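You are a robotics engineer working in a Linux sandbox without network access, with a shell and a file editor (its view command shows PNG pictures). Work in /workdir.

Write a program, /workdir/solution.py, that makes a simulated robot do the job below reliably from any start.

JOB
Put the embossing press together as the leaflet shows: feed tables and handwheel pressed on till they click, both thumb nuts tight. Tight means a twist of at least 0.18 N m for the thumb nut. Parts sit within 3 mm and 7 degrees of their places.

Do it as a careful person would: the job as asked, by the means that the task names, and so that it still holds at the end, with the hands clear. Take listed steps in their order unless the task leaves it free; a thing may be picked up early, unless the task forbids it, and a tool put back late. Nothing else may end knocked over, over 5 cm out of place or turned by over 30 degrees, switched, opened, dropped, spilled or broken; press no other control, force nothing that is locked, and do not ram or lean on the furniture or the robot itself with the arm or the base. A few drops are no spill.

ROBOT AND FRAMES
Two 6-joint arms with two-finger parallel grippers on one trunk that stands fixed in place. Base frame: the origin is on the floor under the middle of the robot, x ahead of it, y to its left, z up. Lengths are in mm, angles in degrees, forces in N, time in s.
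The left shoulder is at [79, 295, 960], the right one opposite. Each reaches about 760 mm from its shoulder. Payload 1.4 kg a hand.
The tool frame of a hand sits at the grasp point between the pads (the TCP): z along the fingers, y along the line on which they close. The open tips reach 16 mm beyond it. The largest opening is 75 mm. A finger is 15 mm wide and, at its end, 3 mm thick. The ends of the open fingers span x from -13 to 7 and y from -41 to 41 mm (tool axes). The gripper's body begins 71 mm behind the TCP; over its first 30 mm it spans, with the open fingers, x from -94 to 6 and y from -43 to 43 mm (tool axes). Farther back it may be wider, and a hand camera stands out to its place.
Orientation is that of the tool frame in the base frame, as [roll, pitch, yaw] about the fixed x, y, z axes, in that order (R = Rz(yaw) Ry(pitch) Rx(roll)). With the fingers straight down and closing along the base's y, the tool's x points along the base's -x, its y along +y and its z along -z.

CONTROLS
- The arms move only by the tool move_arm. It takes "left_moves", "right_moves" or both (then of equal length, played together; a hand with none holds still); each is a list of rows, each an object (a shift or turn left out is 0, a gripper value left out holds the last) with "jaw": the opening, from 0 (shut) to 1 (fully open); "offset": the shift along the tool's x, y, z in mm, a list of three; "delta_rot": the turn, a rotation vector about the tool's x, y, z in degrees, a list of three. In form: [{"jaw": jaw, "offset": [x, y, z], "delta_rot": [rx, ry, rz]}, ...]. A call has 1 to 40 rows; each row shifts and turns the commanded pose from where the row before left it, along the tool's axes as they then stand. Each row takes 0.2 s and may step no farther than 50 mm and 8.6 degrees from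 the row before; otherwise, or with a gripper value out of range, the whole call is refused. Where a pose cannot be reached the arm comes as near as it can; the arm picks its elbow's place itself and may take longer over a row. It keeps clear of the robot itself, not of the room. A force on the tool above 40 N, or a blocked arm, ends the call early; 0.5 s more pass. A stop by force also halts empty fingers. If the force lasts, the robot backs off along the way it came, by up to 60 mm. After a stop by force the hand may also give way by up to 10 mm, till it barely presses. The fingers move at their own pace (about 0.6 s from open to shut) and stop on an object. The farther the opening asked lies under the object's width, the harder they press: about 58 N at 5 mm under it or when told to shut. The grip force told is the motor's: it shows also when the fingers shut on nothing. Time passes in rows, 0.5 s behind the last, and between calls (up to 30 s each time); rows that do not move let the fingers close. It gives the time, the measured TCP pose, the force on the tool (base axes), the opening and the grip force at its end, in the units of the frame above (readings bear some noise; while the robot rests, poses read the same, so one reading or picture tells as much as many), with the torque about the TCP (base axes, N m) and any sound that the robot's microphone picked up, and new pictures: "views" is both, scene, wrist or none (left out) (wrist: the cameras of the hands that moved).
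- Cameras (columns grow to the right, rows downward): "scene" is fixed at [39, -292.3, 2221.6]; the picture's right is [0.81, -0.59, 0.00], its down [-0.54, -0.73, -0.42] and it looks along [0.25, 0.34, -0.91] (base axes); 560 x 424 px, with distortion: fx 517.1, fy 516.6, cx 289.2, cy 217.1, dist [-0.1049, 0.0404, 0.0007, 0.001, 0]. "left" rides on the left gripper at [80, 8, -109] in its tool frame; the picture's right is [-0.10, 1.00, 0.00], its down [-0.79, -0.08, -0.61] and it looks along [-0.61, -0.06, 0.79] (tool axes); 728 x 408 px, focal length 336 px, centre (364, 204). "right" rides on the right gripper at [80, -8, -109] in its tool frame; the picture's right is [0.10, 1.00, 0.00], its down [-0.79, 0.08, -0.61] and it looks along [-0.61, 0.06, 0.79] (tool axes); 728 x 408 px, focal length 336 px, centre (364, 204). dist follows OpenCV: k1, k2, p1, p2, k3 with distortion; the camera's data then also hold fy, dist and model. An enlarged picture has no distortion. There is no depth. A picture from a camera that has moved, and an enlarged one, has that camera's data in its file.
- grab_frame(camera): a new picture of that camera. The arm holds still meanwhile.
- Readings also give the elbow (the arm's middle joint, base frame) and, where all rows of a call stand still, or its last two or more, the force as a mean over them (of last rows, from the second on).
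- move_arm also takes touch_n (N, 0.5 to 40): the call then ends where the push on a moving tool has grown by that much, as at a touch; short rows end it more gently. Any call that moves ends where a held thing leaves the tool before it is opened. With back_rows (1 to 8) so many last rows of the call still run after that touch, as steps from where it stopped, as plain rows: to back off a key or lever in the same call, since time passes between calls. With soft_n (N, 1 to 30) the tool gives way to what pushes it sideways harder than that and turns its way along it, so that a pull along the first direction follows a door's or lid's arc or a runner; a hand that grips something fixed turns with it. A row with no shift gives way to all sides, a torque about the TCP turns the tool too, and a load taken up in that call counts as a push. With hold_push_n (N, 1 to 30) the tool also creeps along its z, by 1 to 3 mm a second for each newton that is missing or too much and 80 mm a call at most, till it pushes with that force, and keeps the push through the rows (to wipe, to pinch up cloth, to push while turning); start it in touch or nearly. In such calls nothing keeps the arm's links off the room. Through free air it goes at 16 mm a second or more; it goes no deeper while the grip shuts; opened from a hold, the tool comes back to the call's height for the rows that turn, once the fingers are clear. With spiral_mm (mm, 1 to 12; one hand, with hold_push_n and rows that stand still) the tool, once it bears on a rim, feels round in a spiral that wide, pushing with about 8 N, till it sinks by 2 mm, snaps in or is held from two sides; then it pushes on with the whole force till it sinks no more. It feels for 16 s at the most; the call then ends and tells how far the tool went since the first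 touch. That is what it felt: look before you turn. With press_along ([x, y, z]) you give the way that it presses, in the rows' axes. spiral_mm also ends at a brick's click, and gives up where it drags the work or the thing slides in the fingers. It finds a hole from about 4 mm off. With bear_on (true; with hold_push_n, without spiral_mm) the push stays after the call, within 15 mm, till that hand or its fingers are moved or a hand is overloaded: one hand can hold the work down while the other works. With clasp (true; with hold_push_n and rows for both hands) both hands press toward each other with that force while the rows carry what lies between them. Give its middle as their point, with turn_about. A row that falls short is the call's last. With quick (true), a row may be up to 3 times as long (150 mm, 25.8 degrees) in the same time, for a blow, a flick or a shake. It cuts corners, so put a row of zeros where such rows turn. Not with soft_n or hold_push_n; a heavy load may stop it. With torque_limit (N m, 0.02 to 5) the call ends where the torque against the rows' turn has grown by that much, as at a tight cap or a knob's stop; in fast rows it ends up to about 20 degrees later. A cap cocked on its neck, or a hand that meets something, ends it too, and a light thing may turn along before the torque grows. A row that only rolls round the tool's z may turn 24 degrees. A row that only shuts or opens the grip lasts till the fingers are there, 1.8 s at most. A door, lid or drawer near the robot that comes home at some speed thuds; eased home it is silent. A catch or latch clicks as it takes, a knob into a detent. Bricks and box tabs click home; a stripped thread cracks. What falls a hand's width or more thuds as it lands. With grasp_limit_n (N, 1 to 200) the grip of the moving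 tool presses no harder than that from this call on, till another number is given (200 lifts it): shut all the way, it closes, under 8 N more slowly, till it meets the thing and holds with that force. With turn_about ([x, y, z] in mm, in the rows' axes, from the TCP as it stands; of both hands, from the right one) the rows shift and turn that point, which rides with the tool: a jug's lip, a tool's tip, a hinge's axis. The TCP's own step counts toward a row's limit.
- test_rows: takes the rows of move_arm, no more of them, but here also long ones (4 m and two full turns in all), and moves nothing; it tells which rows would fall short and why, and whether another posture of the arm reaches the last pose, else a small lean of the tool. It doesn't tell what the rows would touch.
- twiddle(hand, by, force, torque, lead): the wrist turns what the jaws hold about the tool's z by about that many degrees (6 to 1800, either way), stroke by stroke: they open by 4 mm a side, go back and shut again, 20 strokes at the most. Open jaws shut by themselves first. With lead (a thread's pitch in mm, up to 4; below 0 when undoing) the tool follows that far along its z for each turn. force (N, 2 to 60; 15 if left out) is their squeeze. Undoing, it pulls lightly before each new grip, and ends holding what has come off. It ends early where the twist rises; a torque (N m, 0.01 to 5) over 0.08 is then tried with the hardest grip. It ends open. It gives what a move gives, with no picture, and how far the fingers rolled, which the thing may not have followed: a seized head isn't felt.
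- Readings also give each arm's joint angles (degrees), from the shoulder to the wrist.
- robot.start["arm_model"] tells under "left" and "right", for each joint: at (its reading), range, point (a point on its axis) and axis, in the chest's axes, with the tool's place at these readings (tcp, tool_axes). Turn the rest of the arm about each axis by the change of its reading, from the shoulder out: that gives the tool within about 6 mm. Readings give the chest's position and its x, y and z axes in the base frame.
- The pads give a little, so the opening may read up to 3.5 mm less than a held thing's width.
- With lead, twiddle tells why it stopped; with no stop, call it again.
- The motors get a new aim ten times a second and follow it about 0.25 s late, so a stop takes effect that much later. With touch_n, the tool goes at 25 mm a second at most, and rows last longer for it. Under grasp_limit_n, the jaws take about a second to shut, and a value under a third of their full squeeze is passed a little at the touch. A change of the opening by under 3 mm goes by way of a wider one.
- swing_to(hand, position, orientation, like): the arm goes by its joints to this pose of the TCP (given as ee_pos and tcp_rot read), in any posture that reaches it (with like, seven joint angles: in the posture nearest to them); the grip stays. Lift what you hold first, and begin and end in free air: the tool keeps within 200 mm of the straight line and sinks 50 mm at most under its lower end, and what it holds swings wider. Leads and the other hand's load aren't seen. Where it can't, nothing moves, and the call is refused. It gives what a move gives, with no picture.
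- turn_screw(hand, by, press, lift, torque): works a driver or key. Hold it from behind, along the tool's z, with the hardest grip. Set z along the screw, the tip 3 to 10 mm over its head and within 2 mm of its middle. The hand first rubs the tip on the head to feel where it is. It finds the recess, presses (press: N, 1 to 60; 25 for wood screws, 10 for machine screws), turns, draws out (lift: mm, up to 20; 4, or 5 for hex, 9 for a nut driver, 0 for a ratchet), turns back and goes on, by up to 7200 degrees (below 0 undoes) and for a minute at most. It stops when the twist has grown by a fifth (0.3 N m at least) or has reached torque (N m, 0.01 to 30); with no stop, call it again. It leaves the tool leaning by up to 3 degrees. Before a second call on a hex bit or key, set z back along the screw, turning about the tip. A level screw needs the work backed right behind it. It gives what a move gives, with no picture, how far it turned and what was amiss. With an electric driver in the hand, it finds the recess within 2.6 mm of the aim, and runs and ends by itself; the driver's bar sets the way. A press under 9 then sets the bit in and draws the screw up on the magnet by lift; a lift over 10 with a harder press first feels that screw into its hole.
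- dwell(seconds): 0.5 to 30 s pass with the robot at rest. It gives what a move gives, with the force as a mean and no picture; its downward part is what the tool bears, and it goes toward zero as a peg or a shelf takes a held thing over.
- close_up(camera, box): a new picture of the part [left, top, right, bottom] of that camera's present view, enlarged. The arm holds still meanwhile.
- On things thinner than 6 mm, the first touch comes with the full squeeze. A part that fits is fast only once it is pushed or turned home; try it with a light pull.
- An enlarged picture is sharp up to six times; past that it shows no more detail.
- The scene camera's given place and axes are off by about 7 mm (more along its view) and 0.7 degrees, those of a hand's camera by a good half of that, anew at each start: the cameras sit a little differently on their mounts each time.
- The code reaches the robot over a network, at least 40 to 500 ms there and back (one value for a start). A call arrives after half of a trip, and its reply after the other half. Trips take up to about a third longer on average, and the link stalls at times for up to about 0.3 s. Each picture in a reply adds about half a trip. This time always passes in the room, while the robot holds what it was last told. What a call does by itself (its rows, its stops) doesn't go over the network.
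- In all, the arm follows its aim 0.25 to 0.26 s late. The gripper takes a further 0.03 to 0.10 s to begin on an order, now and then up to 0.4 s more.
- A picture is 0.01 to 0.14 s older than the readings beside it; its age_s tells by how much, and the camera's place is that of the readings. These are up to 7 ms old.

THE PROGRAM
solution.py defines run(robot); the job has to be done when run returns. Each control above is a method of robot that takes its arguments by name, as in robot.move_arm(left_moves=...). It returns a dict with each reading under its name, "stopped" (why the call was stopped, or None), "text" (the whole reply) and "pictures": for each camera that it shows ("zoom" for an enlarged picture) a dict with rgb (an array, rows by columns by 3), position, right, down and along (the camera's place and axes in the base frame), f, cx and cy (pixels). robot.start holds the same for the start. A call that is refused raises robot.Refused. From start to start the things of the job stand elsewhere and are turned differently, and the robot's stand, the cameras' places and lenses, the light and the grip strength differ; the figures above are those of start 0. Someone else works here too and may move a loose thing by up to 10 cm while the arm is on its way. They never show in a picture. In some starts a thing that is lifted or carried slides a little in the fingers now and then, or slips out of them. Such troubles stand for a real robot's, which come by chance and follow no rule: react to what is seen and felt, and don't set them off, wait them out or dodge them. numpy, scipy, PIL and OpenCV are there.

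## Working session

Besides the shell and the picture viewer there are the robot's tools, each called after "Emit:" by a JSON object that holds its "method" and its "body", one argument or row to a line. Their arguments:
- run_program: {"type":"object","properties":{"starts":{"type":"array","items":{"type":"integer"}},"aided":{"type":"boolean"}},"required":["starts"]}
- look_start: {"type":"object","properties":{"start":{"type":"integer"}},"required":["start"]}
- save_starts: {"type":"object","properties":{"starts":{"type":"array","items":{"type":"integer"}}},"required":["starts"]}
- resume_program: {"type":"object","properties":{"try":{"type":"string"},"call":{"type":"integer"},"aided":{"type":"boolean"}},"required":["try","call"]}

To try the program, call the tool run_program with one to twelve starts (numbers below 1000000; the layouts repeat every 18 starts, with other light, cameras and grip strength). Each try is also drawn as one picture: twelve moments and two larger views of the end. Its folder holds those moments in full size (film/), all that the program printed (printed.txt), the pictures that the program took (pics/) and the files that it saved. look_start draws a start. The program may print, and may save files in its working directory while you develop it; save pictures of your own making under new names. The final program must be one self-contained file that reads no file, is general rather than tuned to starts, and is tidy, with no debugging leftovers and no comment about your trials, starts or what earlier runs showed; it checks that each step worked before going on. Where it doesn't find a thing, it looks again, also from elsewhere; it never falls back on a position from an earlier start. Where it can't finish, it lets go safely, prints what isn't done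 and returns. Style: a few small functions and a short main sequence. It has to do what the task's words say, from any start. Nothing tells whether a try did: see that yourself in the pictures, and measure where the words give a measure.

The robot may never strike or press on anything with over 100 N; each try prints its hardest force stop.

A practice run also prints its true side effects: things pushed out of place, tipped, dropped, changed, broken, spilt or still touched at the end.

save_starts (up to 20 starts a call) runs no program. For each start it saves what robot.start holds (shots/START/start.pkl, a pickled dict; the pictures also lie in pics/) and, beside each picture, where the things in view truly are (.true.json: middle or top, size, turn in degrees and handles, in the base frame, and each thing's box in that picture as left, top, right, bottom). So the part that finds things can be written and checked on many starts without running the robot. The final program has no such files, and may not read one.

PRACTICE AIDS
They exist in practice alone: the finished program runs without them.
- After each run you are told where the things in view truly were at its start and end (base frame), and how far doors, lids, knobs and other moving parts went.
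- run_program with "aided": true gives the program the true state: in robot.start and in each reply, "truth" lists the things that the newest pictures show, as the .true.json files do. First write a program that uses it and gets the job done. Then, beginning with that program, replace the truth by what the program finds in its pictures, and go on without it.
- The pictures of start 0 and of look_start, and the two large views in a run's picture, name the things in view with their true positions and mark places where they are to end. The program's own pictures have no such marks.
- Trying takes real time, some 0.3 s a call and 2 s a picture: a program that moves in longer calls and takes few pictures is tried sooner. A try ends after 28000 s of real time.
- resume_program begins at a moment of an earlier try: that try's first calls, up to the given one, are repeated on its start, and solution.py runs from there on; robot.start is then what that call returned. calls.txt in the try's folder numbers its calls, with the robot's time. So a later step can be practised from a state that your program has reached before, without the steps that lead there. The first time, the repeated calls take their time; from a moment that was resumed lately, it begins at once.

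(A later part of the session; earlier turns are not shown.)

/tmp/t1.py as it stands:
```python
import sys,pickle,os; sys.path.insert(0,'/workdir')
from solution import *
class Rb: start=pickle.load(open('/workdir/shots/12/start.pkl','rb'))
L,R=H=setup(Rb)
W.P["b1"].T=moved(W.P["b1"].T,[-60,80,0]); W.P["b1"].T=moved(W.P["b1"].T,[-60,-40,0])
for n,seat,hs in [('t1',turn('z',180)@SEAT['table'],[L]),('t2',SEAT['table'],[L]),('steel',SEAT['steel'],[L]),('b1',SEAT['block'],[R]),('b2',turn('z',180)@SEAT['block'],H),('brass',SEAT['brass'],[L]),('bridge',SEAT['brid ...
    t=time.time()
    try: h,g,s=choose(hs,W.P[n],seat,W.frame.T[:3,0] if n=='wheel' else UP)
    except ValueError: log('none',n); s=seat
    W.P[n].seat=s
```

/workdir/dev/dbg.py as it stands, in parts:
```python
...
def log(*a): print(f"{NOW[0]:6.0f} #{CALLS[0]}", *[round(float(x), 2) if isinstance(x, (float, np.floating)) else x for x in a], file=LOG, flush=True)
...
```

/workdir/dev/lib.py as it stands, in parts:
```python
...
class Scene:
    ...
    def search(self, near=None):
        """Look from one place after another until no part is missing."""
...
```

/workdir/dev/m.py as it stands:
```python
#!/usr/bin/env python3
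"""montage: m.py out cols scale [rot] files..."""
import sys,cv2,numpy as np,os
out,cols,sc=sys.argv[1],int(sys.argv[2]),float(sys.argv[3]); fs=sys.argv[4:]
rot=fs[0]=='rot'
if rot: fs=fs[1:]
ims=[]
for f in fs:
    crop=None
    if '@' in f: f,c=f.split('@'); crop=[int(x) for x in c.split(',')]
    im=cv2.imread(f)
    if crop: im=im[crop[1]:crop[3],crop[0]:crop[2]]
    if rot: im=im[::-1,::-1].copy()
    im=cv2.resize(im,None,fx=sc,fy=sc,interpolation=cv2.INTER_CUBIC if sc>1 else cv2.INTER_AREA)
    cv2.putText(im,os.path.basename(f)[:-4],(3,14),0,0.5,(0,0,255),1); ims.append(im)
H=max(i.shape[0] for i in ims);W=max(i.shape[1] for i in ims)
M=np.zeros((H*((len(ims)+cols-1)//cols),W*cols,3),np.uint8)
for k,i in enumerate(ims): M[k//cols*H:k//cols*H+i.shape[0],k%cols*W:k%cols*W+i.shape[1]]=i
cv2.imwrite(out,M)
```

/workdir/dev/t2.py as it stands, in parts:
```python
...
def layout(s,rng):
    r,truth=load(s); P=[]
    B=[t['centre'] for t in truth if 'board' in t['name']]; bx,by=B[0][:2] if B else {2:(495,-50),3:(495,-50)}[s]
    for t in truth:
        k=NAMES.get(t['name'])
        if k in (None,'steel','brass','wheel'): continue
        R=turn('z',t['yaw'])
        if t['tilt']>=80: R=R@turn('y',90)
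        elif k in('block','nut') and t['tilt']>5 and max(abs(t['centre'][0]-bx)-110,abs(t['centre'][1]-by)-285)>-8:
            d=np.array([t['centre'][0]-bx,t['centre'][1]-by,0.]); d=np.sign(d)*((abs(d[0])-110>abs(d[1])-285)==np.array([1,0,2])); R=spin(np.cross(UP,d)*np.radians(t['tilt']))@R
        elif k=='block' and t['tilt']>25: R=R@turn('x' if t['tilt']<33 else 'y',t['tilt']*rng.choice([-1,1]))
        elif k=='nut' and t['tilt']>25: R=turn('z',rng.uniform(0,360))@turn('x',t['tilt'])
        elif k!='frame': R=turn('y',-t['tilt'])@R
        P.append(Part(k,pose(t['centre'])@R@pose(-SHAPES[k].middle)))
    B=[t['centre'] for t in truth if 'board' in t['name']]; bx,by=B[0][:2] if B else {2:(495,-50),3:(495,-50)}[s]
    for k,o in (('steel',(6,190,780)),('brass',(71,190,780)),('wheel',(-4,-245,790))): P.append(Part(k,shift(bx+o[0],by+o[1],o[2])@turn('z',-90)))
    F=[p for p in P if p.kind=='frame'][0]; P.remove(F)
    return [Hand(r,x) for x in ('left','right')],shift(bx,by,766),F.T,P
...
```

```bash
cd /workdir && sed -i 's/{2:(495,-50),3/{2:(545,-50),3/g' dev/t2.py && cut -c1-210 runs/015_start7/log.txt
```

```text
     5 #5 look left o001_wide [-38.    5.8  84.1  80.8  -0.6 -37.8]
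     5 #5 board 0.57 287 [459.   76.7 776.9  -1.5   3.4] true[445.0, 100.0, 765.0] y-90.0 t0 err[ 14.2 -23.4   8.9]
     5 #5    learn left [-0.   0.3  0.3  2.5  0.4 -0. ] board [436.8  89.7 766.   -1.5   0. ] frame False
     5 #6 look left o002_wide [-38.    5.8  84.1  80.8  -0.6 -37.8]
     5 #7 recognise frame [538.6 131.6 791. ] -> 0.54 1461 [551.3 134.6 765.5  83.    0.1] true[562.0, 147.0, 812.0] y-95.0 t3 err[-10.7 -12.4   1.7] o003_r_frame 1.1s
    11 #10 locate frame 30 0.72 1531 moved [ 1.   8.3 -2.   0.2  2.2  0.5] true[562.0, 147.0, 812.0] y-95.0 t3 err[-9.4 -4.1 -1.4] o004_l_frame 0.4s
    11 #10    lettering -0.42
    11 #10    learn left [-0.   0.1  0.4  2.3  0.5  0.1] board [437.7  87.2 766.7  -1.5   0. ] frame [553.5 141.9 765.4  83.3   2. ]
    15 #13 locate frame 30 0.71 1628 moved [-1.3 -0.4  0.4 -0.1  0.4 -0.2] true[562.0, 147.0, 812.0] y-95.0 t3 err[-9.5 -5.5  0.7] o005_l_frame 0.4s
    15 #13    lettering 0
    15 #13    learn left [-0.   0.1  0.4  2.2  0.5  0.1] board [438.3  86.5 766.7  -1.5   0. ] frame [553.5 141.4 765.4  83.2   2.1]
    29 #18 look right o006_wide [47.  17.9 68.5 83.6  0.6 47. ]
    29 #18 board 0.65 291 [444.6 101.8 763.4   1.7   0.4] true[445.0, 100.0, 765.0] y-90.0 t0 err[-0.4  1.8 -4.6]
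    29 #18    learn right [ 0.1 -0.5 -0.2  0.7 -0.   0.7] board [443.2  98.3 766.7   1.2   0. ] frame [556.3 149.7 765.3  86.    2.1]
    32 #21 locate frame 30 0.76 1503 moved [ 5.6 -2.3  4.1 -0.1  1.1 -0.5] true[562.0, 147.0, 812.0] y-95.0 t3 err[0.2 0.5 3.9] o007_l_frame 0.5s
    32 #21    lettering -0.59
    32 #21    learn right [ 1.2 -0.4  0.2  0.1  0.4  1.1] board [440.2 104.1 765.9   1.7   0. ] frame [554.6 155.7 766.2  86.3   2.7]
    37 #24 locate frame 30 0.77 1493 moved [ 0.  -1.1  0.  -0.8  0.5 -0.5] true[562.0, 147.0, 812.0] y-95.0 t3 err[-7.   7.7  0.3] o008_l_frame 0.5s
    37 #24    lettering 0
    37 #24    learn right [ 1.3 -0.5  0.4 -0.   0.3  1.2] board [438.8 105.5 765.8   1.6   0. ] frame [553.2 156.8 766.3  86.1   3. ]
    47 #29 look left o009_wide [-8.   9.4 84.4 82.7 -0.2 -5.1]
    47 #30 recognise bridge [ 515.7 -113.   781. ] -> 0.76 398 [520.5 -97.2 770.5  92.6   2.7] true[520.0, -95.0, 778.0] y-90.0 t0 err[ 0.4 -2.3 -8.9] o010_r_bridge 0.5s
    47 #30    plausible True
    47 #31 recognise wheel [ 436.3 -135.5  790. ] -> 0.75 188 [ 436.  -135.5  788.4  -89.5    6.8] true[441.0, -145.0, 790.0] y180.0 t90 err[-5.   9.2 -1.6] o011_r_wheel 0.4s
    47 #31    plausible True
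    47 #32 recognise nut [432.7 187.3 775. ] -> 0.69 174 [443.4 182.3 769.2  13.1   1.6] true[451.0, 176.0, 774.0] y86.0 t0 err[-7.6  6.3 -6.7] o012_r_nut 0.4s
    47 #32    plausible True
    47 #33 recognise brass [ 593.3 -234.3  780. ] -> 0.22 302 [ 592.4 -248.1  773.8   -2.1    0.4] true[516.0, 290.0, 780.0] y-180.0 t90 err[  76.4 -538.1   -6.2] o013_r_brass 0.5s
    47 #34 recognise brass [499.7 287.  780. ] -> 0.63 252 [501.  299.  780.9  91.2   1.4] true[516.0, 290.0, 780.0] y-180.0 t90 err[-15.    9.    0.9] o014_r_brass 0.5s
    47 #34    plausible True
    47 #35 recognise steel [336.3 255.8 780. ] -> 0.43 342 [358.7 261.8 791.2  89.   11.1] true[451.0, 282.0, 780.0] y180.0 t90 err[-92.3 -12.4  11.2] o015_r_steel 0.7s
    47 #36 recognise steel [610.2 -99.7 780. ] -> 0.37 221 [612.1 -98.9 771.5   8.2   3.1] true[451.0, 282.0, 780.0] y180.0 t90 err[ 168.8 -380.9   -8.5] o016_r_steel 0.6s
    47 #37 recognise steel [269.1 -32.5 780. ] -> 0.47 104 [259.2 -18.1 763.8 -89.5   1.4] true[451.0, 282.0, 780.0] y180.0 t90 err[-191.8 -308.1  -16.2] o017_r_steel 0.5s
    47 #38 recognise steel [442.  301.4 780. ] -> 0.65 356 [436.7 297.8 780.6 -89.1   1. ] true[451.0, 282.0, 780.0] y180.0 t90 err[-14.3   7.9   0.6] o018_r_steel 0.7s
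    47 #38    plausible True
    47 #39 recognise table [336.1 255.8 781. ] -> 0.82 258 [332.9 251.5 779.5  52.9   0.7] true[345.0, 246.0, 781.0] y-129.0 t0 err[-12.1   5.5  -1.5] o019_r_table 0.4s
    47 #39    plausible True
    47 #40 recognise table [611.5 -98.7 781. ] -> 0.36 258 [611.5 -96.5 761.6  93.2   1.9] true[324.0, 123.0, 780.0] y34.0 t8 err[ 287.5 -219.5  -18.4] o020_r_table 0.4s
    47 #41 recognise table [269.  -31.6 781. ] -> 0.58 91 [262.7 -33.  771.2  91.3   5.3] true[324.0, 123.0, 780.0] y34.0 t8 err[ -61.3 -156.    -8.8] o021_r_table 0.3s
    47 #41    plausible False
    47 #42 recognise table [333.7 128.9 781. ] -> 0.61 204 [314.7 128.4 778.4  32.2   3.9] true[324.0, 123.0, 780.0] y34.0 t8 err[-9.3  5.4 -1.6] o022_r_table 0.4s
    47 #42    plausible True
    47 #43 recognise block [642.3 357.8 775. ] -> 0.31 167 [650.6 373.9 778.1 101.1  36.3] true[392.0, 102.0, 775.0] y63.0 t0 err[258.6 271.9   3.1] o023_r_block 0.7s
    47 #44 recognise block [269.4 -46.7 775. ] -> 0.25 223 [266.2 -50.2 766.9  -0.2   2. ] true[392.0, 102.0, 775.0] y63.0 t0 err[-125.8 -152.2   -8.1] o024_r_block 0.8s
    47 #45 recognise block [ 532.6 -178.3  775. ] -> 0.63 205 [ 536.5 -181.9  767.3   14.8   15.7] true[541.0, -194.0, 770.0] y14.0 t17 err[-4.5 12.1 -2.7] o025_r_block 0.9s
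    47 #45    plausible True
    47 #46 recognise block [ 642.3 -102.8  775. ] -> 0.38 206 [ 656.2 -102.2  774.2   94.5   50.2] true[541.0, -194.0, 770.0] y14.0 t17 err[115.2  91.8   4.2] o026_r_block 0.9s
    47 #47 recognise block [374.2 114.1 775. ] -> 0.59 270 [385.6 105.4 766.1  63.5   1.7] true[392.0, 102.0, 775.0] y63.0 t0 err[-6.4  3.4 -8.9] o027_r_block 0.9s
    47 #47    plausible True
    71 #52 look right o028_wide [28.7  2.8 97.  70.9 -0.1 28.6]
    71 #53 recognise nut [ 321.6 -159.8  775. ] -> 0.73 167 [ 324.5 -161.   764.6   -1.4    5.6] true[326.0, -163.0, 769.0] y162.0 t8 err[-1.5  2.  -6. ] o029_r_nut 0.6s
    71 #53    plausible True
    71 #53    have bridge [520.5 -97.2 770.5  92.6   2.7]
    71 #53    have wheel [ 436.  -135.5  788.4  -89.5    6.8]
    71 #53    have nut [443.4 182.3 769.2  13.1   1.6]
    71 #53    have brass [501.  299.  780.9  91.2   1.4]
    71 #53    have steel [436.7 297.8 780.6 -89.1   1. ]
    71 #53    have table [332.9 251.5 779.5  52.9   0.7]
    71 #53    have table [314.7 128.4 778.4  32.2   3.9]
    71 #53    have block [ 536.5 -181.9  767.3   14.8   15.7]
    71 #53    have block [385.6 105.4 766.1  63.5   1.7]
    71 #53    have nut [ 324.5 -161.   764.6   -1.4    5.6]
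    71 #53    frame [553.2 156.8 766.3 -93.9   3. ] rests [array([ 597.4, -240.2]), array([ 641.1, -240.2]), array([ 556.1, -225.6])] missing []
    71 #53 plan_carry [553.2 156.8 766.3 -93.9   3. ] frame left cost 1.1 w11.9 tilt-20 skew0 from [553.2 156.8 766.3 -93.9   3. ] to [372.3 -22.4 766.6 -73.4   0. ] STAGE 0.6s
    71 #53 plan_carry [553.2 156.8 766.3 -93.9   3. ] frame left cost 1.1 w11.9 tilt-20 skew0 from [553.2 156.8 766.3 -93.9   3. ] to [372.3 -22.4 766.6 -73.4   0. ] STAGE 0.5s
    71 #53 PICK frame left cost 1.1 w11.9 tilt-20 skew0 from [553.2 156.8 766.3 -93.9   3. ] to [372.3 -22.4 766.6 -73.4   0. ] STAGE
    86 #59     land left [-1.1 -0.   2.  -0.2  0.3 -0.2]
    86 #60 locate frame 18 0.71 1295 moved [ 0.  -1.8  0.4  0.4 -0.3 -0. ] true[562.0, 147.0, 812.0] y-95.0 t3 err[-8.5  8.   1.8] o030_l_frame 0.7s
    89 #61     land left [-0.3  0.1  0.1 -0.  -0.2  0. ]
    90 #62    held width 11.9 grip [-0.5  0.  -1.6  0.   0.   0. ] q [-12.5  52.4  62.   45.1  -2.4  -5.2]
   115 #72 locate frame 25 0.68 1394 moved [ 0.3 -2.8  2.3 -0.7 -0.1 -0.1] true[378.0, -27.0, 814.0] y-74.0 t0 err[-5.4  1.9  3.2] o031_l_frame 0.4s
   115 #72 plan_carry [372.6 -25.2 769.  -73.5   0.7] None 0.1s
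```

```bash
cd /workdir && for s in 0 1 2 3 4 5 6 7 8 9; do echo "== $s"; grep -E "missing|TROUBLE|END|crash|Error|!!|lettering" runs/015_start$s/log.txt | sed 's/array//g' | cut -c1-230 | sed 's/rests.*missing/missing/' | tr '\n' ';' | sed 's/  */ /g'; echo; done
```

```text
== 0
 11 #10 lettering -0.19; 15 #13 lettering 0; 30 #21 lettering -0.46; 35 #24 lettering 0; 76 #65 frame [467.3 107.2 766.2 -90.2 1.3] missing [];
== 1
 14 #10 lettering 0.41; 19 #13 lettering 0; 36 #21 lettering 0.41; 41 #24 lettering 0; 109 #67 frame [491.1 58.4 766.2 86.1 1.8] missing [];
== 2
 16 #10 lettering -0.48; 21 #13 lettering -0.3; 37 #21 lettering -0.33; 43 #24 lettering 0; 84 #52 frame [ 590.2 -33.2 767.1 -110.3 1.2] missing []; 104 #60 !! stopped stopped in row 14 (right hand): the arm was blocked; the commanded pose is now the measured one; 104 #60 TROUBLE the right arm stopped: stopped in row 14 (right hand): the arm was blocked; the commanded pose is now the measured one | follow < glide < position_frame < persist; 114 #67 frame [ 576.2 -40.6 768.1 -109.4 0.8] missing [];
== 3
 21 #17 lettering 0; 25 #20 lettering 0.4; 40 #28 lettering 0; 45 #31 lettering 0.33; 192 #138 frame [580.3 -39.6 766.4 2.6 1.8] missing ['steel']; 230 #152 !! right hand out of reach, approached as far as the arm can: row 1 (row 1: the arm can't take that pose from this posture; short by 0.0 mm and 3.0 degre;
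== 4
 15 #10 lettering 0; 20 #13 lettering -0.32; 36 #21 lettering 0; 41 #24 lettering -0.29; 79 #55 frame [ 446.1 -25.8 766.3 -176.6 0.4] missing [];
== 5
 13 #11 lettering 0.21; 18 #14 lettering 0; 35 #22 lettering 0.32; 40 #25 lettering 0; 51 #50 frame [416.2 84.7 766.8 83.3 0.5] missing [];
== 6
 13 #10 lettering 0.36; 18 #13 lettering 0; 33 #21 lettering 0; 38 #24 lettering 0; 89 #72 frame [469.5 34.7 766.8 52.4 0.3] missing [];
== 7
 11 #10 lettering -0.42; 15 #13 lettering 0; 32 #21 lettering -0.59; 37 #24 lettering 0; 71 #53 frame [553.2 156.8 766.3 -93.9 3. ] missing [];
== 8
 15 #10 lettering 0; 20 #13 lettering -0.25; 38 #21 lettering -0.16; 44 #24 lettering -0.28; 115 #66 frame [436. 26.7 766.7 -18.8 1.3] missing [];
== 9
 20 #16 lettering 0; 24 #19 lettering -0.46; 39 #27 lettering 0; 44 #30 lettering 0.25; 156 #116 frame [ 536.9 -112.5 765.7 -177.1 1.8] missing [];
```

```bash
cd /workdir && cat > dev/an5.py <<'E'
import re,sys,glob,collections
pos=collections.defaultdict(list); neg=collections.defaultdict(list)
for f in sorted(glob.glob(f'runs/{sys.argv[1]}_*/log.txt')):
    L=open(f).read().splitlines(); s=f.split('start')[1].split('/')[0]
    for i,l in enumerate(L):
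        m=re.search(r'recognise (\w+) .*-> ([\d.]+) (\d+) .*?(?:err\[(.*?)\])? (o\d+)',l)
        if not m: continue
        e=[float(x) for x in m[4].split()] if m[4] else [99,99,99]
        ok=max(abs(e[0]),abs(e[1]))<26
        pl=L[i+1].split()[-1][0] if i+1<len(L) and 'plausible' in L[i+1] else ''
        (pos if ok else neg)[m[1]].append((float(m[2]),f'{s}:{m[5][1:]}{pl}'))
for k in pos:
    print(k,'POS',len(pos[k]),' '.join(f'{a}({b})' for a,b in sorted(pos[k])[:7]),'max',max(pos[k])[0]); print('    NEG',len(neg[k]),' '.join(f'{a}({b})' for a,b in sorted(neg[k])[::-1][:9]))
E
python3 dev/an5.py 015; grep -E "recognise steel|look " runs/015_start3/log.txt | cut -c1-190 | head -40
```

```text
frame POS 11 0.37(3:003) 0.46(9:003) 0.54(7:003) 0.67(0:003) 0.73(1:003) 0.74(5:004) 0.74(9:007) max 0.76
    NEG 5 0.61(2:003) 0.28(3:004) 0.27(3:007) 0.26(5:003) 0.25(9:004)
bridge POS 11 0.59(2:010T) 0.64(8:010F) 0.76(6:010T) 0.76(7:010T) 0.85(8:032T) 0.89(0:010T) 0.91(5:011T) max 0.93
    NEG 1 0.6(8:026F)
wheel POS 9 0.71(9:015T) 0.72(2:012T) 0.72(4:011T) 0.73(1:011T) 0.73(5:012T) 0.75(7:011T) 0.76(3:016T) max 0.77
    NEG 5 0.76(8:011T) 0.66(6:031T) 0.3(6:011) 0.19(6:030) 0.19(2:011)
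nut POS 20 0.66(8:027T) 0.67(1:012T) 0.69(0:012T) 0.69(7:012T) 0.72(5:013T) 0.72(8:012T) 0.72(9:017T) max 0.91
    NEG 15 0.65(0:013T) 0.62(6:042T) 0.51(3:018T) 0.51(2:014T) 0.46(6:040) 0.42(6:013) 0.41(6:034) 0.4(6:012) 0.36(1:028)
brass POS 10 0.6(0:015T) 0.61(5:016T) 0.63(7:014T) 0.63(8:013T) 0.67(1:014T) 0.68(2:015T) 0.68(6:016T) max 0.77
    NEG 7 0.28(6:015) 0.24(5:015) 0.22(7:013) 0.22(0:014) 0.21(4:015) 0.19(9:018) 0.19(1:013)
steel POS 11 0.57(0:020T) 0.59(8:017T) 0.61(1:018T) 0.65(7:018T) 0.65(9:060F) 0.68(9:068T) 0.69(3:067F) max 0.73
    NEG 106 0.57(3:023F) 0.56(3:047F) 0.55(3:081F) 0.54(9:045F) 0.51(3:066F) 0.5(9:033F) 0.47(7:017) 0.45(9:057) 0.43(7:015)
table POS 20 0.41(6:021) 0.53(2:021T) 0.61(7:022T) 0.68(6:035T) 0.69(8:019T) 0.73(1:020T) 0.74(8:018T) max 0.89
    NEG 18 0.73(0:022F) 0.59(0:039T) 0.58(7:021F) 0.49(0:035) 0.45(5:023) 0.44(6:022) 0.43(5:024) 0.43(0:033) 0.43(0:024)
block POS 14 0.46(1:024T) 0.51(8:028T) 0.57(5:028T) 0.59(0:037T) 0.59(7:027T) 0.62(2:024T) 0.63(7:025T) max 0.72
    NEG 35 0.56(3:030T) 0.52(0:030F) 0.47(6:027T) 0.47(5:030T) 0.43(1:025T) 0.42(9:030T) 0.42(4:024T) 0.42(0:029T) 0.4(9:028)
     8 #5 look left o001_wide [-37.8   5.3  86.   78.9  -0.7 -37.7]
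     8 #6 look left o002_wide [-37.8   5.3  86.   78.9  -0.7 -37.7]
    14 #11 look left o005_wide [-43.7  28.7  64.6  67.2  -0.6 -43.6]
    14 #12 look left o006_wide [-43.7  28.7  64.6  67.2  -0.6 -43.6]
    36 #25 look right o011_wide [27.6 11.4 78.  80.5  0.3 27.5]
    56 #36 look left o014_wide [-26.7  14.8  84.5  72.3   0.7 -27.3]
    56 #42 recognise steel [420.2 102.  780. ] -> 0.38 355 [404.7 112.7 764.6  88.9   2.9] true[501.0, 132.0, 780.0] y180.0 t90 err[-96.3 -11.3 -15.4] o020_r_steel 0.6s
    56 #43 recognise steel [408.2 -75.  780. ] -> 0.31 370 [398.2 -54.9 774.4 -89.1   2.4] true[501.0, 132.0, 780.0] y180.0 t90 err[-102.8 -194.8   -5.6] o021_r_steel 0.7s
    56 #44 recognise steel [ 338.8 -180.2  780. ] -> 0.34 181 [ 326.7 -192.9  765.9   89.3    2.3] true[501.0, 132.0, 780.0] y180.0 t90 err[-174.3 -316.9  -14.1] o022_r_steel 0.6s
    56 #45 recognise steel [ 463.2 -326.1  780. ] -> 0.57 63 [ 452.2 -330.2  779.    -0.2    0.6] true[501.0, 132.0, 780.0] y180.0 t90 err[ -40.9 -462.2   -1. ] o023_r_steel 0.6s
    56 #46 recognise steel [365.2 -53.4 780. ] -> 0.28 368 [387.8 -53.1 775.4 -89.9   1.4] true[501.0, 132.0, 780.0] y180.0 t90 err[-113.2 -193.    -4.6] o024_r_steel 0.7s
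    79 #57 look right o031_wide [ 4.5  5.2 95.4 72.2 -1.2  6.6]
    79 #58 recognise steel [ 663.8 -284.9  780. ] -> 0.3 364 [ 687.3 -270.6  777.2 -176.6    0.7] true[501.0, 132.0, 780.0] y180.0 t90 err[ 178.4 -402.6   -2.8] o032_r_steel 0.7s
    79 #59 recognise steel [ 372.1 -313.6  780. ] -> 0.4 256 [ 393.6 -316.   782.8 -179.3    2.7] true[501.0, 132.0, 780.0] y180.0 t90 err[-115.2 -448.     2.8] o033_r_steel 0.6s
    79 #60 recognise steel [345.8 -76.9 780. ] -> 0.29 188 [373.  -75.3 773.2 177.4  13.4] true[501.0, 132.0, 780.0] y180.0 t90 err[-135.5 -207.3   -7.3] o034_r_steel 0.6s
    79 #61 recognise steel [697.2 195.7 780. ] -> 0.3 302 [720.6 197.1 781.7  -3.8   0.4] true[501.0, 132.0, 780.0] y180.0 t90 err[227.5  65.1   1.7] o035_r_steel 0.6s
    79 #62 recognise steel [ 654.2 -179.7  780. ] -> 0.35 213 [ 648.8 -191.1  756.6  -12.6    4. ] true[501.0, 132.0, 780.0] y180.0 t90 err[ 155.3 -323.4  -23.4] o036_r_steel 0.7s
    87 #65 look right o037_wide [  8.   22.3  72.4  76.9  -1.9 -59.4]
    87 #66 recognise steel [343.2 -38.9 780. ] -> 0.42 229 [337.7 -28.8 788.1  90.2   1. ] true[501.0, 132.0, 780.0] y180.0 t90 err[-163.3 -152.9    8.1] o038_r_steel 0.6s
    87 #67 recognise steel [ 367.2 -240.1  780. ] -> 0.28 345 [ 388.3 -259.1  770.4  179.5    4.6] true[501.0, 132.0, 780.0] y180.0 t90 err[-120.5 -391.1   -9.6] o039_r_steel 0.7s
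    87 #68 recognise steel [623.5  47.4 780. ] -> 0.43 144 [619.2  46.3 775.1  12.    5.3] true[501.0, 132.0, 780.0] y180.0 t90 err[125.7 -85.6  -4.9] o040_r_steel 0.7s
    87 #69 recognise steel [ 355.2 -122.7  780. ] -> 0.29 382 [338.2 -87.3 788.8 -90.5   5.1] true[501.0, 132.0, 780.0] y180.0 t90 err[-162.8 -227.1    8.8] o041_r_steel 0.7s
    87 #70 recognise steel [618.7 186.4 780. ] -> 0.31 249 [614.3 173.3 767.3  90.2   1.7] true[501.0, 132.0, 780.0] y180.0 t90 err[113.3  49.3 -12.7] o042_r_steel 0.7s
   101 #75 look left o043_wide [-20.2  30.2  61.8  79.1   1.8  48.4]
   101 #76 recognise steel [341.  -10.1 780. ] -> 0.28 372 [335.3 -33.8 775.   89.1   2.5] true[501.0, 132.0, 780.0] y180.0 t90 err[-165.7 -157.9   -5. ] o044_r_steel 0.8s
   101 #77 recognise steel [367.4 152.8 780. ] -> 0.35 308 [ 391.7  169.4  778.6 -180.     2.4] true[501.0, 132.0, 780.0] y180.0 t90 err[-117.2   37.4   -1.4] o045_r_steel 0.7s
   101 #78 recognise steel [357.8  54.6 780. ] -> 0.26 367 [362.   52.4 783.4 -90.3   1.1] true[501.0, 132.0, 780.0] y180.0 t90 err[-139.   -87.5    3.4] o046_r_steel 0.8s
   101 #79 recognise steel [611.7  66.6 780. ] -> 0.56 170 [591.4  73.9 761.8 -88.3   9. ] true[501.0, 132.0, 780.0] y180.0 t90 err[ 90.4 -65.9 -18.2] o047_r_steel 0.7s
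   101 #80 recognise steel [350.6 107.3 780. ] -> 0.27 386 [335.9  84.9 775.7  90.    2.5] true[501.0, 132.0, 780.0] y180.0 t90 err[-165.1  -39.1   -4.3] o048_r_steel 0.7s
   117 #85 look right o049_wide [33.2  8.1 91.7 72.9 -0.5 35. ]
   117 #86 recognise steel [308.1 197.8 780. ] -> 0.34 337 [314.7 192.4 774.1  88.1   5.9] true[501.0, 132.0, 780.0] y180.0 t90 err[-186.3   68.2   -5.9] o050_r_steel 0.8s
   117 #87 recognise steel [ 351.2 -256.7  780. ] -> 0.24 382 [ 371.4 -251.8  773.6  -89.4    3. ] true[501.0, 132.0, 780.0] y180.0 t90 err[-129.6 -391.7   -6.4] o051_r_steel 0.7s
   117 #88 recognise steel [ 329.7 -335.6  780. ] -> 0.26 238 [ 328.9 -329.1  767.8  -91.2    3. ] true[501.0, 132.0, 780.0] y180.0 t90 err[-172.1 -469.   -12.2] o052_r_steel 0.7s
   117 #89 recognise steel [305.8  20.8 780. ] -> 0.31 375 [317.7   4.3 766.1  89.5   2.3] true[501.0, 132.0, 780.0] y180.0 t90 err[-183.3 -119.8  -13.9] o053_r_steel 0.6s
   117 #90 recognise steel [308.1 -27.  780. ] -> 0.31 387 [316.9 -33.3 768.7  90.    2.9] true[501.0, 132.0, 780.0] y180.0 t90 err[-184.1 -157.3  -11.3] o054_r_steel 0.7s
   133 #95 look left o055_wide [-46.3  26.9  67.2  76.9   0.2 -46.9]
   133 #96 recognise steel [ 306.2 -207.7  780. ] -> 0.24 251 [ 317.2 -202.5  771.7    3.7    2.4] true[501.0, 132.0, 780.0] y180.0 t90 err[-175.9 -334.5   -8.3] o056_r_steel 0.6s
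   133 #97 recognise steel [332.5 -73.7 780. ] -> 0.2 388 [ 340.  -102.8  789.5   89.4    3. ] true[501.0, 132.0, 780.0] y180.0 t90 err[-161.  -226.9    9.5] o057_r_steel 0.7s
   133 #98 recognise steel [ 318.1 -396.8  780. ] -> 0.26 223 [ 324.8 -400.1  774.9  -90.2    0.9] true[501.0, 132.0, 780.0] y180.0 t90 err[-176.2 -540.    -5.1] o058_r_steel 0.7s
   133 #99 recognise steel [ 337.3 -315.4  780. ] -> 0.22 353 [ 346.4 -331.3  796.8  -91.5    3.7] true[501.0, 132.0, 780.0] y180.0 t90 err[-154.6 -471.1   16.8] o059_r_steel 0.7s
```

```bash
cd /workdir && head -36 runs/015_start9/log.txt | cut -c1-190;  tail -22 runs/015_start2/log.txt | grep -v have | cut -c1-200
```

```text
     9 #5 look left o001_wide [-37.8   5.4  85.6  79.   -0.8 -37.5]
     9 #5 board 0.58 296 [433.6 -96.9 753.3  -1.5   1.6] true[445.0, -100.0, 765.0] y-90.0 t0 err[-11.4   3.  -14.7]
     9 #5    learn left [ 0.  -0.5 -0.5 -0.5 -1.3  0.2] board [447.1 -96.2 765.6  -1.2   0. ] frame False
     9 #6 look left o002_wide [-37.8   5.4  85.6  79.   -0.8 -37.5]
     9 #7 recognise frame [ 494.8 -115.4  791. ] -> 0.46 1073 [519.2 -98.2 780.7   3.    1.2] true[530.0, -112.0, 813.0] y-177.0 t2 err[-10.7  13.7  15.3] o003_r_frame 1.0s
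     9 #8 recognise frame [ 508.7 -287.8  791. ] -> 0.25 1463 [ 479.9 -264.4  773.7   87.6    3.5] true[530.0, -112.0, 813.0] y-177.0 t2 err[ -49.8 -152.6    7.4] o004_r_frame 1.1s
    15 #11 look left o005_wide [-51.3  31.4  59.4  71.1  -0.7 -51.3]
    15 #11 board 0.47 225 [455.6 -90.3 769.1  -1.5   1.6] true[445.0, -100.0, 765.0] y-90.0 t0 err[10.6  9.6  1.1]
    15 #11    learn left [ 0.  -0.1 -0.7 -0.4 -1.5 -1.8] board [453.6 -92.9 765.4   1.    0. ] frame False
    15 #12 look left o006_wide [-51.3  31.4  59.4  71.1  -0.7 -51.3]
    15 #13 recognise frame [547.5 -93.6 791. ] -> 0.74 1643 [ 537.5 -105.7  766.     3.6    2.5] true[530.0, -112.0, 813.0] y-177.0 t2 err[7.8 6.3 1. ] o007_r_frame 1.1s
    20 #16 locate frame 30 0.73 1547 moved [-0.  -1.5  1.  -0.  -0.2  0.1] true[530.0, -112.0, 813.0] y-177.0 t2 err[7.7 4.8 2. ] o008_l_frame 0.4s
    20 #16    lettering 0
    20 #16    learn left [ 0.   0.  -0.7 -0.8 -1.6 -1.6] board [455.6 -94.1 765.3   0.9   0. ] frame [ 539.3 -107.9  766.2    3.6    2. ]
    24 #19 locate frame 30 0.74 1496 moved [-0.   0.7  0.7 -0.2  0.1  0.1] true[530.0, -112.0, 813.0] y-177.0 t2 err[9.5 4.9 1.9] o009_l_frame 0.5s
    24 #19    lettering -0.46
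    24 #19    learn left [ 0.   0.1 -0.7 -0.8 -1.6 -1.6] board [455.8 -94.2 765.2   0.9   0. ] frame [ 539.4 -107.6  766.2    3.6    2. ]
    35 #24 look right o010_wide [22.7 -2.8 95.5 78.   0.2 22.5]
    35 #24 board 0.54 294 [441.3 -98.8 758.2  -0.5   1.8] true[445.0, -100.0, 765.0] y-90.0 t0 err[-3.8  1.2 -9.8]
    35 #24    learn right [ 0.1 -0.2 -0.3 -1.1  0.8 -1.1] board [453.4 -96.8 765.1   0.5   0. ] frame [ 537.2 -110.3  766.2    3.3    2. ]
    39 #27 locate frame 30 0.67 1585 moved [ 2.8 -1.1 -1.6  0.8 -0.7 -0.1] true[530.0, -112.0, 813.0] y-177.0 t2 err[10.1  0.5 -0.7] o011_l_frame 0.5s
    39 #27    lettering 0
    39 #27    learn right [ 0.3 -0.2 -0.6 -0.5  1.2 -0.4] board [ 452.8 -100.9  765.1   -0.1    0. ] frame [ 537.5 -113.2  765.7    2.6    1.7]
    44 #30 locate frame 30 0.69 1589 moved [-3.8  0.8  1.   0.5  0.5  0. ] true[530.0, -112.0, 813.0] y-177.0 t2 err[ 4.  -0.5  1.4] o012_l_frame 0.5s
    44 #30    lettering 0.25
    44 #30    learn right [ 0.3 -0.2 -0.4 -0.8  1.2 -0.7] board [453.3 -99.5 765.    0.1   0. ] frame [ 536.9 -112.5  765.7    2.9    1.8]
    54 #35 look left o013_wide [-36.   11.3  88.6  72.1   1.2 -35.1]
    54 #36 recognise bridge [ 527.3 -274.3  781. ] -> 0.91 401 [ 527.5 -295.8  776.1   89.9    0.3] true[520.0, -295.0, 778.0] y-90.0 t0 err[ 7.5 -0.8 -3.8] o014_r_bridge 0.5s
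    54 #36    plausible True
    54 #37 recognise wheel [ 448.7 -344.4  790. ] -> 0.71 194 [ 446.8 -343.2  787.6  -90.8    4.5] true[441.0, -345.0, 790.0] y180.0 t90 err[ 5.8  1.6 -2.4] o015_r_wheel 0.5s
    54 #37    plausible True
    54 #38 recognise nut [ 348.6 -237.8  775. ] -> 0.73 174 [ 346.4 -236.6  774.5   -2.6    0.4] true[340.0, -238.0, 774.0] y74.0 t0 err[ 6.4  1.4 -1.5] o016_r_nut 0.5s
    54 #38    plausible True
    54 #39 recognise nut [334.1 -84.7 775. ] -> 0.72 174 [334.8 -85.3 772.8 -82.9  39.8] true[329.0, -87.0, 772.0] y-119.0 t40 err[5.8 1.7 0.8] o017_r_nut 0.5s
    54 #39    plausible True
    54 #40 recognise brass [ 597.7 -435.8  780. ] -> 0.19 285 [ 589.5 -457.5  767.2   89.2    4.1] true[516.0, 90.0, 780.0] y180.0 t90 err[  73.5 -547.5  -12.8] o018_r_brass 0.5s
   104 #60 TROUBLE the right arm stopped: stopped in row 14 (right hand): the arm was blocked; the commanded pose is now the measured one | follow < glide < position_frame < persist
   114 #67 locate frame 25 0.78 1417 moved [ 2.1  3.3 -3.7  1.8 -3.6  1.5] true[576.0, -55.0, 814.0] y-111.0 t0 err[ 0.1 14.4  1.9] o030_l_frame 0.5s
   114 #67    frame [ 576.2  -40.6  768.1 -109.4    0.8] rests [] missing []
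   114 #67 plan_carry [ 576.2  -40.6  768.1 -109.4    0.8] frame right cost 1.3 w11.9 tilt-20 skew0 from [ 576.2  -40.6  768.1 -109.4    0.8] to [474.2  -0.4 765.8 -43.2   0. ] STAGE 0.3s
   114 #67 plan_carry [ 576.2  -40.6  768.1 -109.4    0.8] frame right cost 1.3 w11.9 tilt-20 skew0 from [ 576.2  -40.6  768.1 -109.4    0.8] to [474.2  -0.4 765.8 -43.2   0. ] STAGE 0.3s
   114 #67 PICK frame right cost 1.3 w11.9 tilt-20 skew0 from [ 576.2  -40.6  768.1 -109.4    0.8] to [474.2  -0.4 765.8 -43.2   0. ] STAGE
   124 #71     land right [-1.7 -0.3 -8.9 -0.4  0.9  0.2]
   124 #72 locate frame 18 0.72 1162 moved [ 0.3 -4.4 -0.5 -0.3 -0.2 -0.3] true[576.0, -55.0, 814.0] y-111.0 t0 err[ 0.4 10.   1.4] o031_l_frame 0.6s
   130 #74     land right [ 0.7  0.7  3.5  0.2 -0.3 -0.2]
   131 #75    held width 11.6 grip [-1.1  0.  -2.8  0.   0.   0. ] q [23.1 61.7 44.7 58.6 14.  42. ]
   153 #84 locate frame 25 0.73 1399 moved [ 1.9 -4.2  2.3  0.2 -0.9  1.1] true[477.0, -17.0, 814.0] y-44.0 t0 err[-1.  12.4  2. ] o032_l_frame 0.5s
   153 #84 plan_carry [476.1  -4.6 768.  -42.1   0.9] None 0.2s
```

```bash
cd /workdir && r() { ls runs/015_start$1/o$2_*.jpg; }; i=0; for p in "0 013" "6 042" "3 018" "2 014" "0 039" "0 022" "3 030" "6 027" "5 030" "1 025" "9 030" "4 024" "0 029" "0 030" "8 011" "6 031" "3 067" "9 060" "8 010" "2 003"; do set -- $p; cp $(r $1 $2) /tmp/s$1_$2.jpg; L="$L /tmp/s$1_$2.jpg"; done; python3 dev/m.py dev/a.png 5 0.52 $L
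```

```text
(no output)
```

View /workdir/dev/a.png

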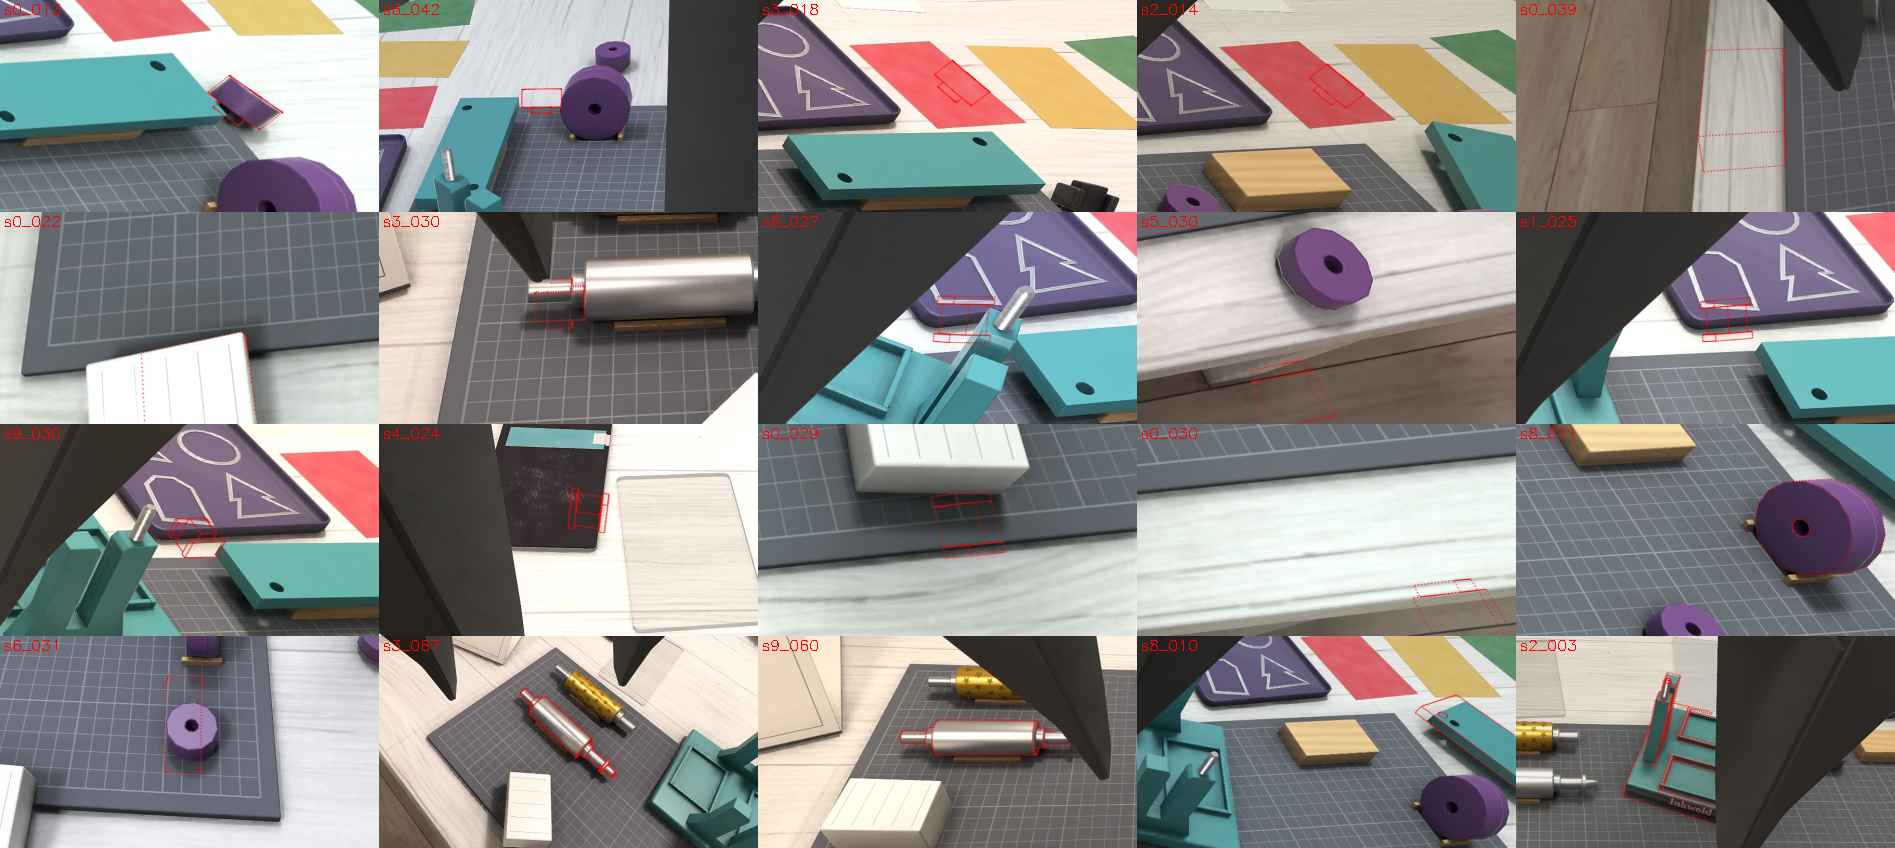

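```bash
cd /workdir && ls runs/015_start7 | grep -v "^o0" ; ls runs/015_start7/film; sed -n 60,72p runs/015_start7/calls.txt | cut -c1-260; echo; sed -n 56,62p runs/015_start2/calls.txt | cut -c1-260; grep -E "PICK|land|held|!!" runs/015_start[2379]/log.txt | cut -d/ -f2- | cut -c1-220
```

```text
calls.txt
film
film.png
log.txt
pics
printed.txt
solution.py
00_0s.png
01_11s.png
02_22s.png
03_36s.png
04_48s.png
05_53s.png
06_65s.png
07_70s.png
08_83s.png
09_102s.png
10_108s.png
11_115s.png
60 85.8 s close_up
61 88.6 s move_arm
62 90.0 s move_arm
63 93.2 s move_arm
64 101.9 s move_arm
65 105.7 s move_arm
66 106.9 s move_arm
67 108.4 s move_arm
68 110.6 s move_arm
69 111.8 s move_arm
70 114.3 s move_arm
71 115.1 s swing_to
72 115.2 s close_up

56 94.7 s move_arm
57 95.0 s close_up
58 98.3 s move_arm
59 99.9 s move_arm
60 104.1 s move_arm
61 105.6 s move_arm
62 107.3 s move_arm
015_start2/log.txt:    84 #52 PICK frame right cost 2.5 w11.9 tilt-30 skew0 from [ 590.2  -33.2  767.1 -110.3    1.2] to [474.2  -0.4 765.8 -43.2   0. ] STAGE
015_start2/log.txt:    95 #56     land right [ 0.3 -0.3 -1.  -0.2  0.1 -0.2]
015_start2/log.txt:    98 #58     land right [-0.  -0.   1.8  0.2 -0.2  0.1]
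015_start2/log.txt:   100 #59    held width 12.1 grip [-0.8  0.  -2.3  0.   0.   0. ] q [25.7 57.7 53.9 47.  21.9 43.2]
015_start2/log.txt:   104 #60    !! stopped stopped in row 14 (right hand): the arm was blocked; the commanded pose is now the measured one
015_start2/log.txt:   114 #67 PICK frame right cost 1.3 w11.9 tilt-20 skew0 from [ 576.2  -40.6  768.1 -109.4    0.8] to [474.2  -0.4 765.8 -43.2   0. ] STAGE
015_start2/log.txt:   124 #71     land right [-1.7 -0.3 -8.9 -0.4  0.9  0.2]
015_start2/log.txt:   130 #74     land right [ 0.7  0.7  3.5  0.2 -0.3 -0.2]
015_start2/log.txt:   131 #75    held width 11.6 grip [-1.1  0.  -2.8  0.   0.   0. ] q [23.1 61.7 44.7 58.6 14.  42. ]
015_start3/log.txt:   192 #138 PICK frame right cost 3.4 w11.9 tilt-30 skew0 from [580.3 -39.6 766.4   2.6   1.8] to [488.4  22.9 765.7 -45.    0. ] STAGE
015_start3/log.txt:   212 #144     land right [-1.3 -0.1 -1.4 -0.   0.3  0. ]
015_start3/log.txt:   217 #147     land right [-0.1  0.5  3.4 -0.2 -0.4  0.4]
015_start3/log.txt:   218 #148    held width 12.1 grip [-1.9  0.  -4.3  0.   0.   0. ] q [ 22.6  65.2  39.3  68.  -30.3 -64.7]
015_start3/log.txt:   230 #152    !! right hand out of reach, approached as far as the arm can: row 1 (row 1: the arm can't take that pose from this posture; short by 0.0 mm and 3.0 degre
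015_start7/log.txt:    71 #53 PICK frame left cost 1.1 w11.9 tilt-20 skew0 from [553.2 156.8 766.3 -93.9   3. ] to [372.3 -22.4 766.6 -73.4   0. ] STAGE
015_start7/log.txt:    86 #59     land left [-1.1 -0.   2.  -0.2  0.3 -0.2]
015_start7/log.txt:    89 #61     land left [-0.3  0.1  0.1 -0.  -0.2  0. ]
015_start7/log.txt:    90 #62    held width 11.9 grip [-0.5  0.  -1.6  0.   0.   0. ] q [-12.5  52.4  62.   45.1  -2.4  -5.2]
015_start9/log.txt:   156 #116 PICK frame right cost 1.9 w11.9 tilt-10 skew0 from [ 536.9 -112.5  765.7 -177.1    1.8] to [509.2 -71.3 765.8 -59.9   0. ] STAGE
015_start9/log.txt:   178 #122     land right [-1.1  0.2  1.4  0.3 -0.1 -0.1]
015_start9/log.txt:   180 #124     land right [-1.1 -0.3 -0.3 -0.2  0.4 -0.1]
015_start9/log.txt:   182 #125    held width 11.9 grip [-0.2  0.   0.   0.   0.   0. ] q [ 21.1  50.8  64.7  71.    8.2 109.6]
```

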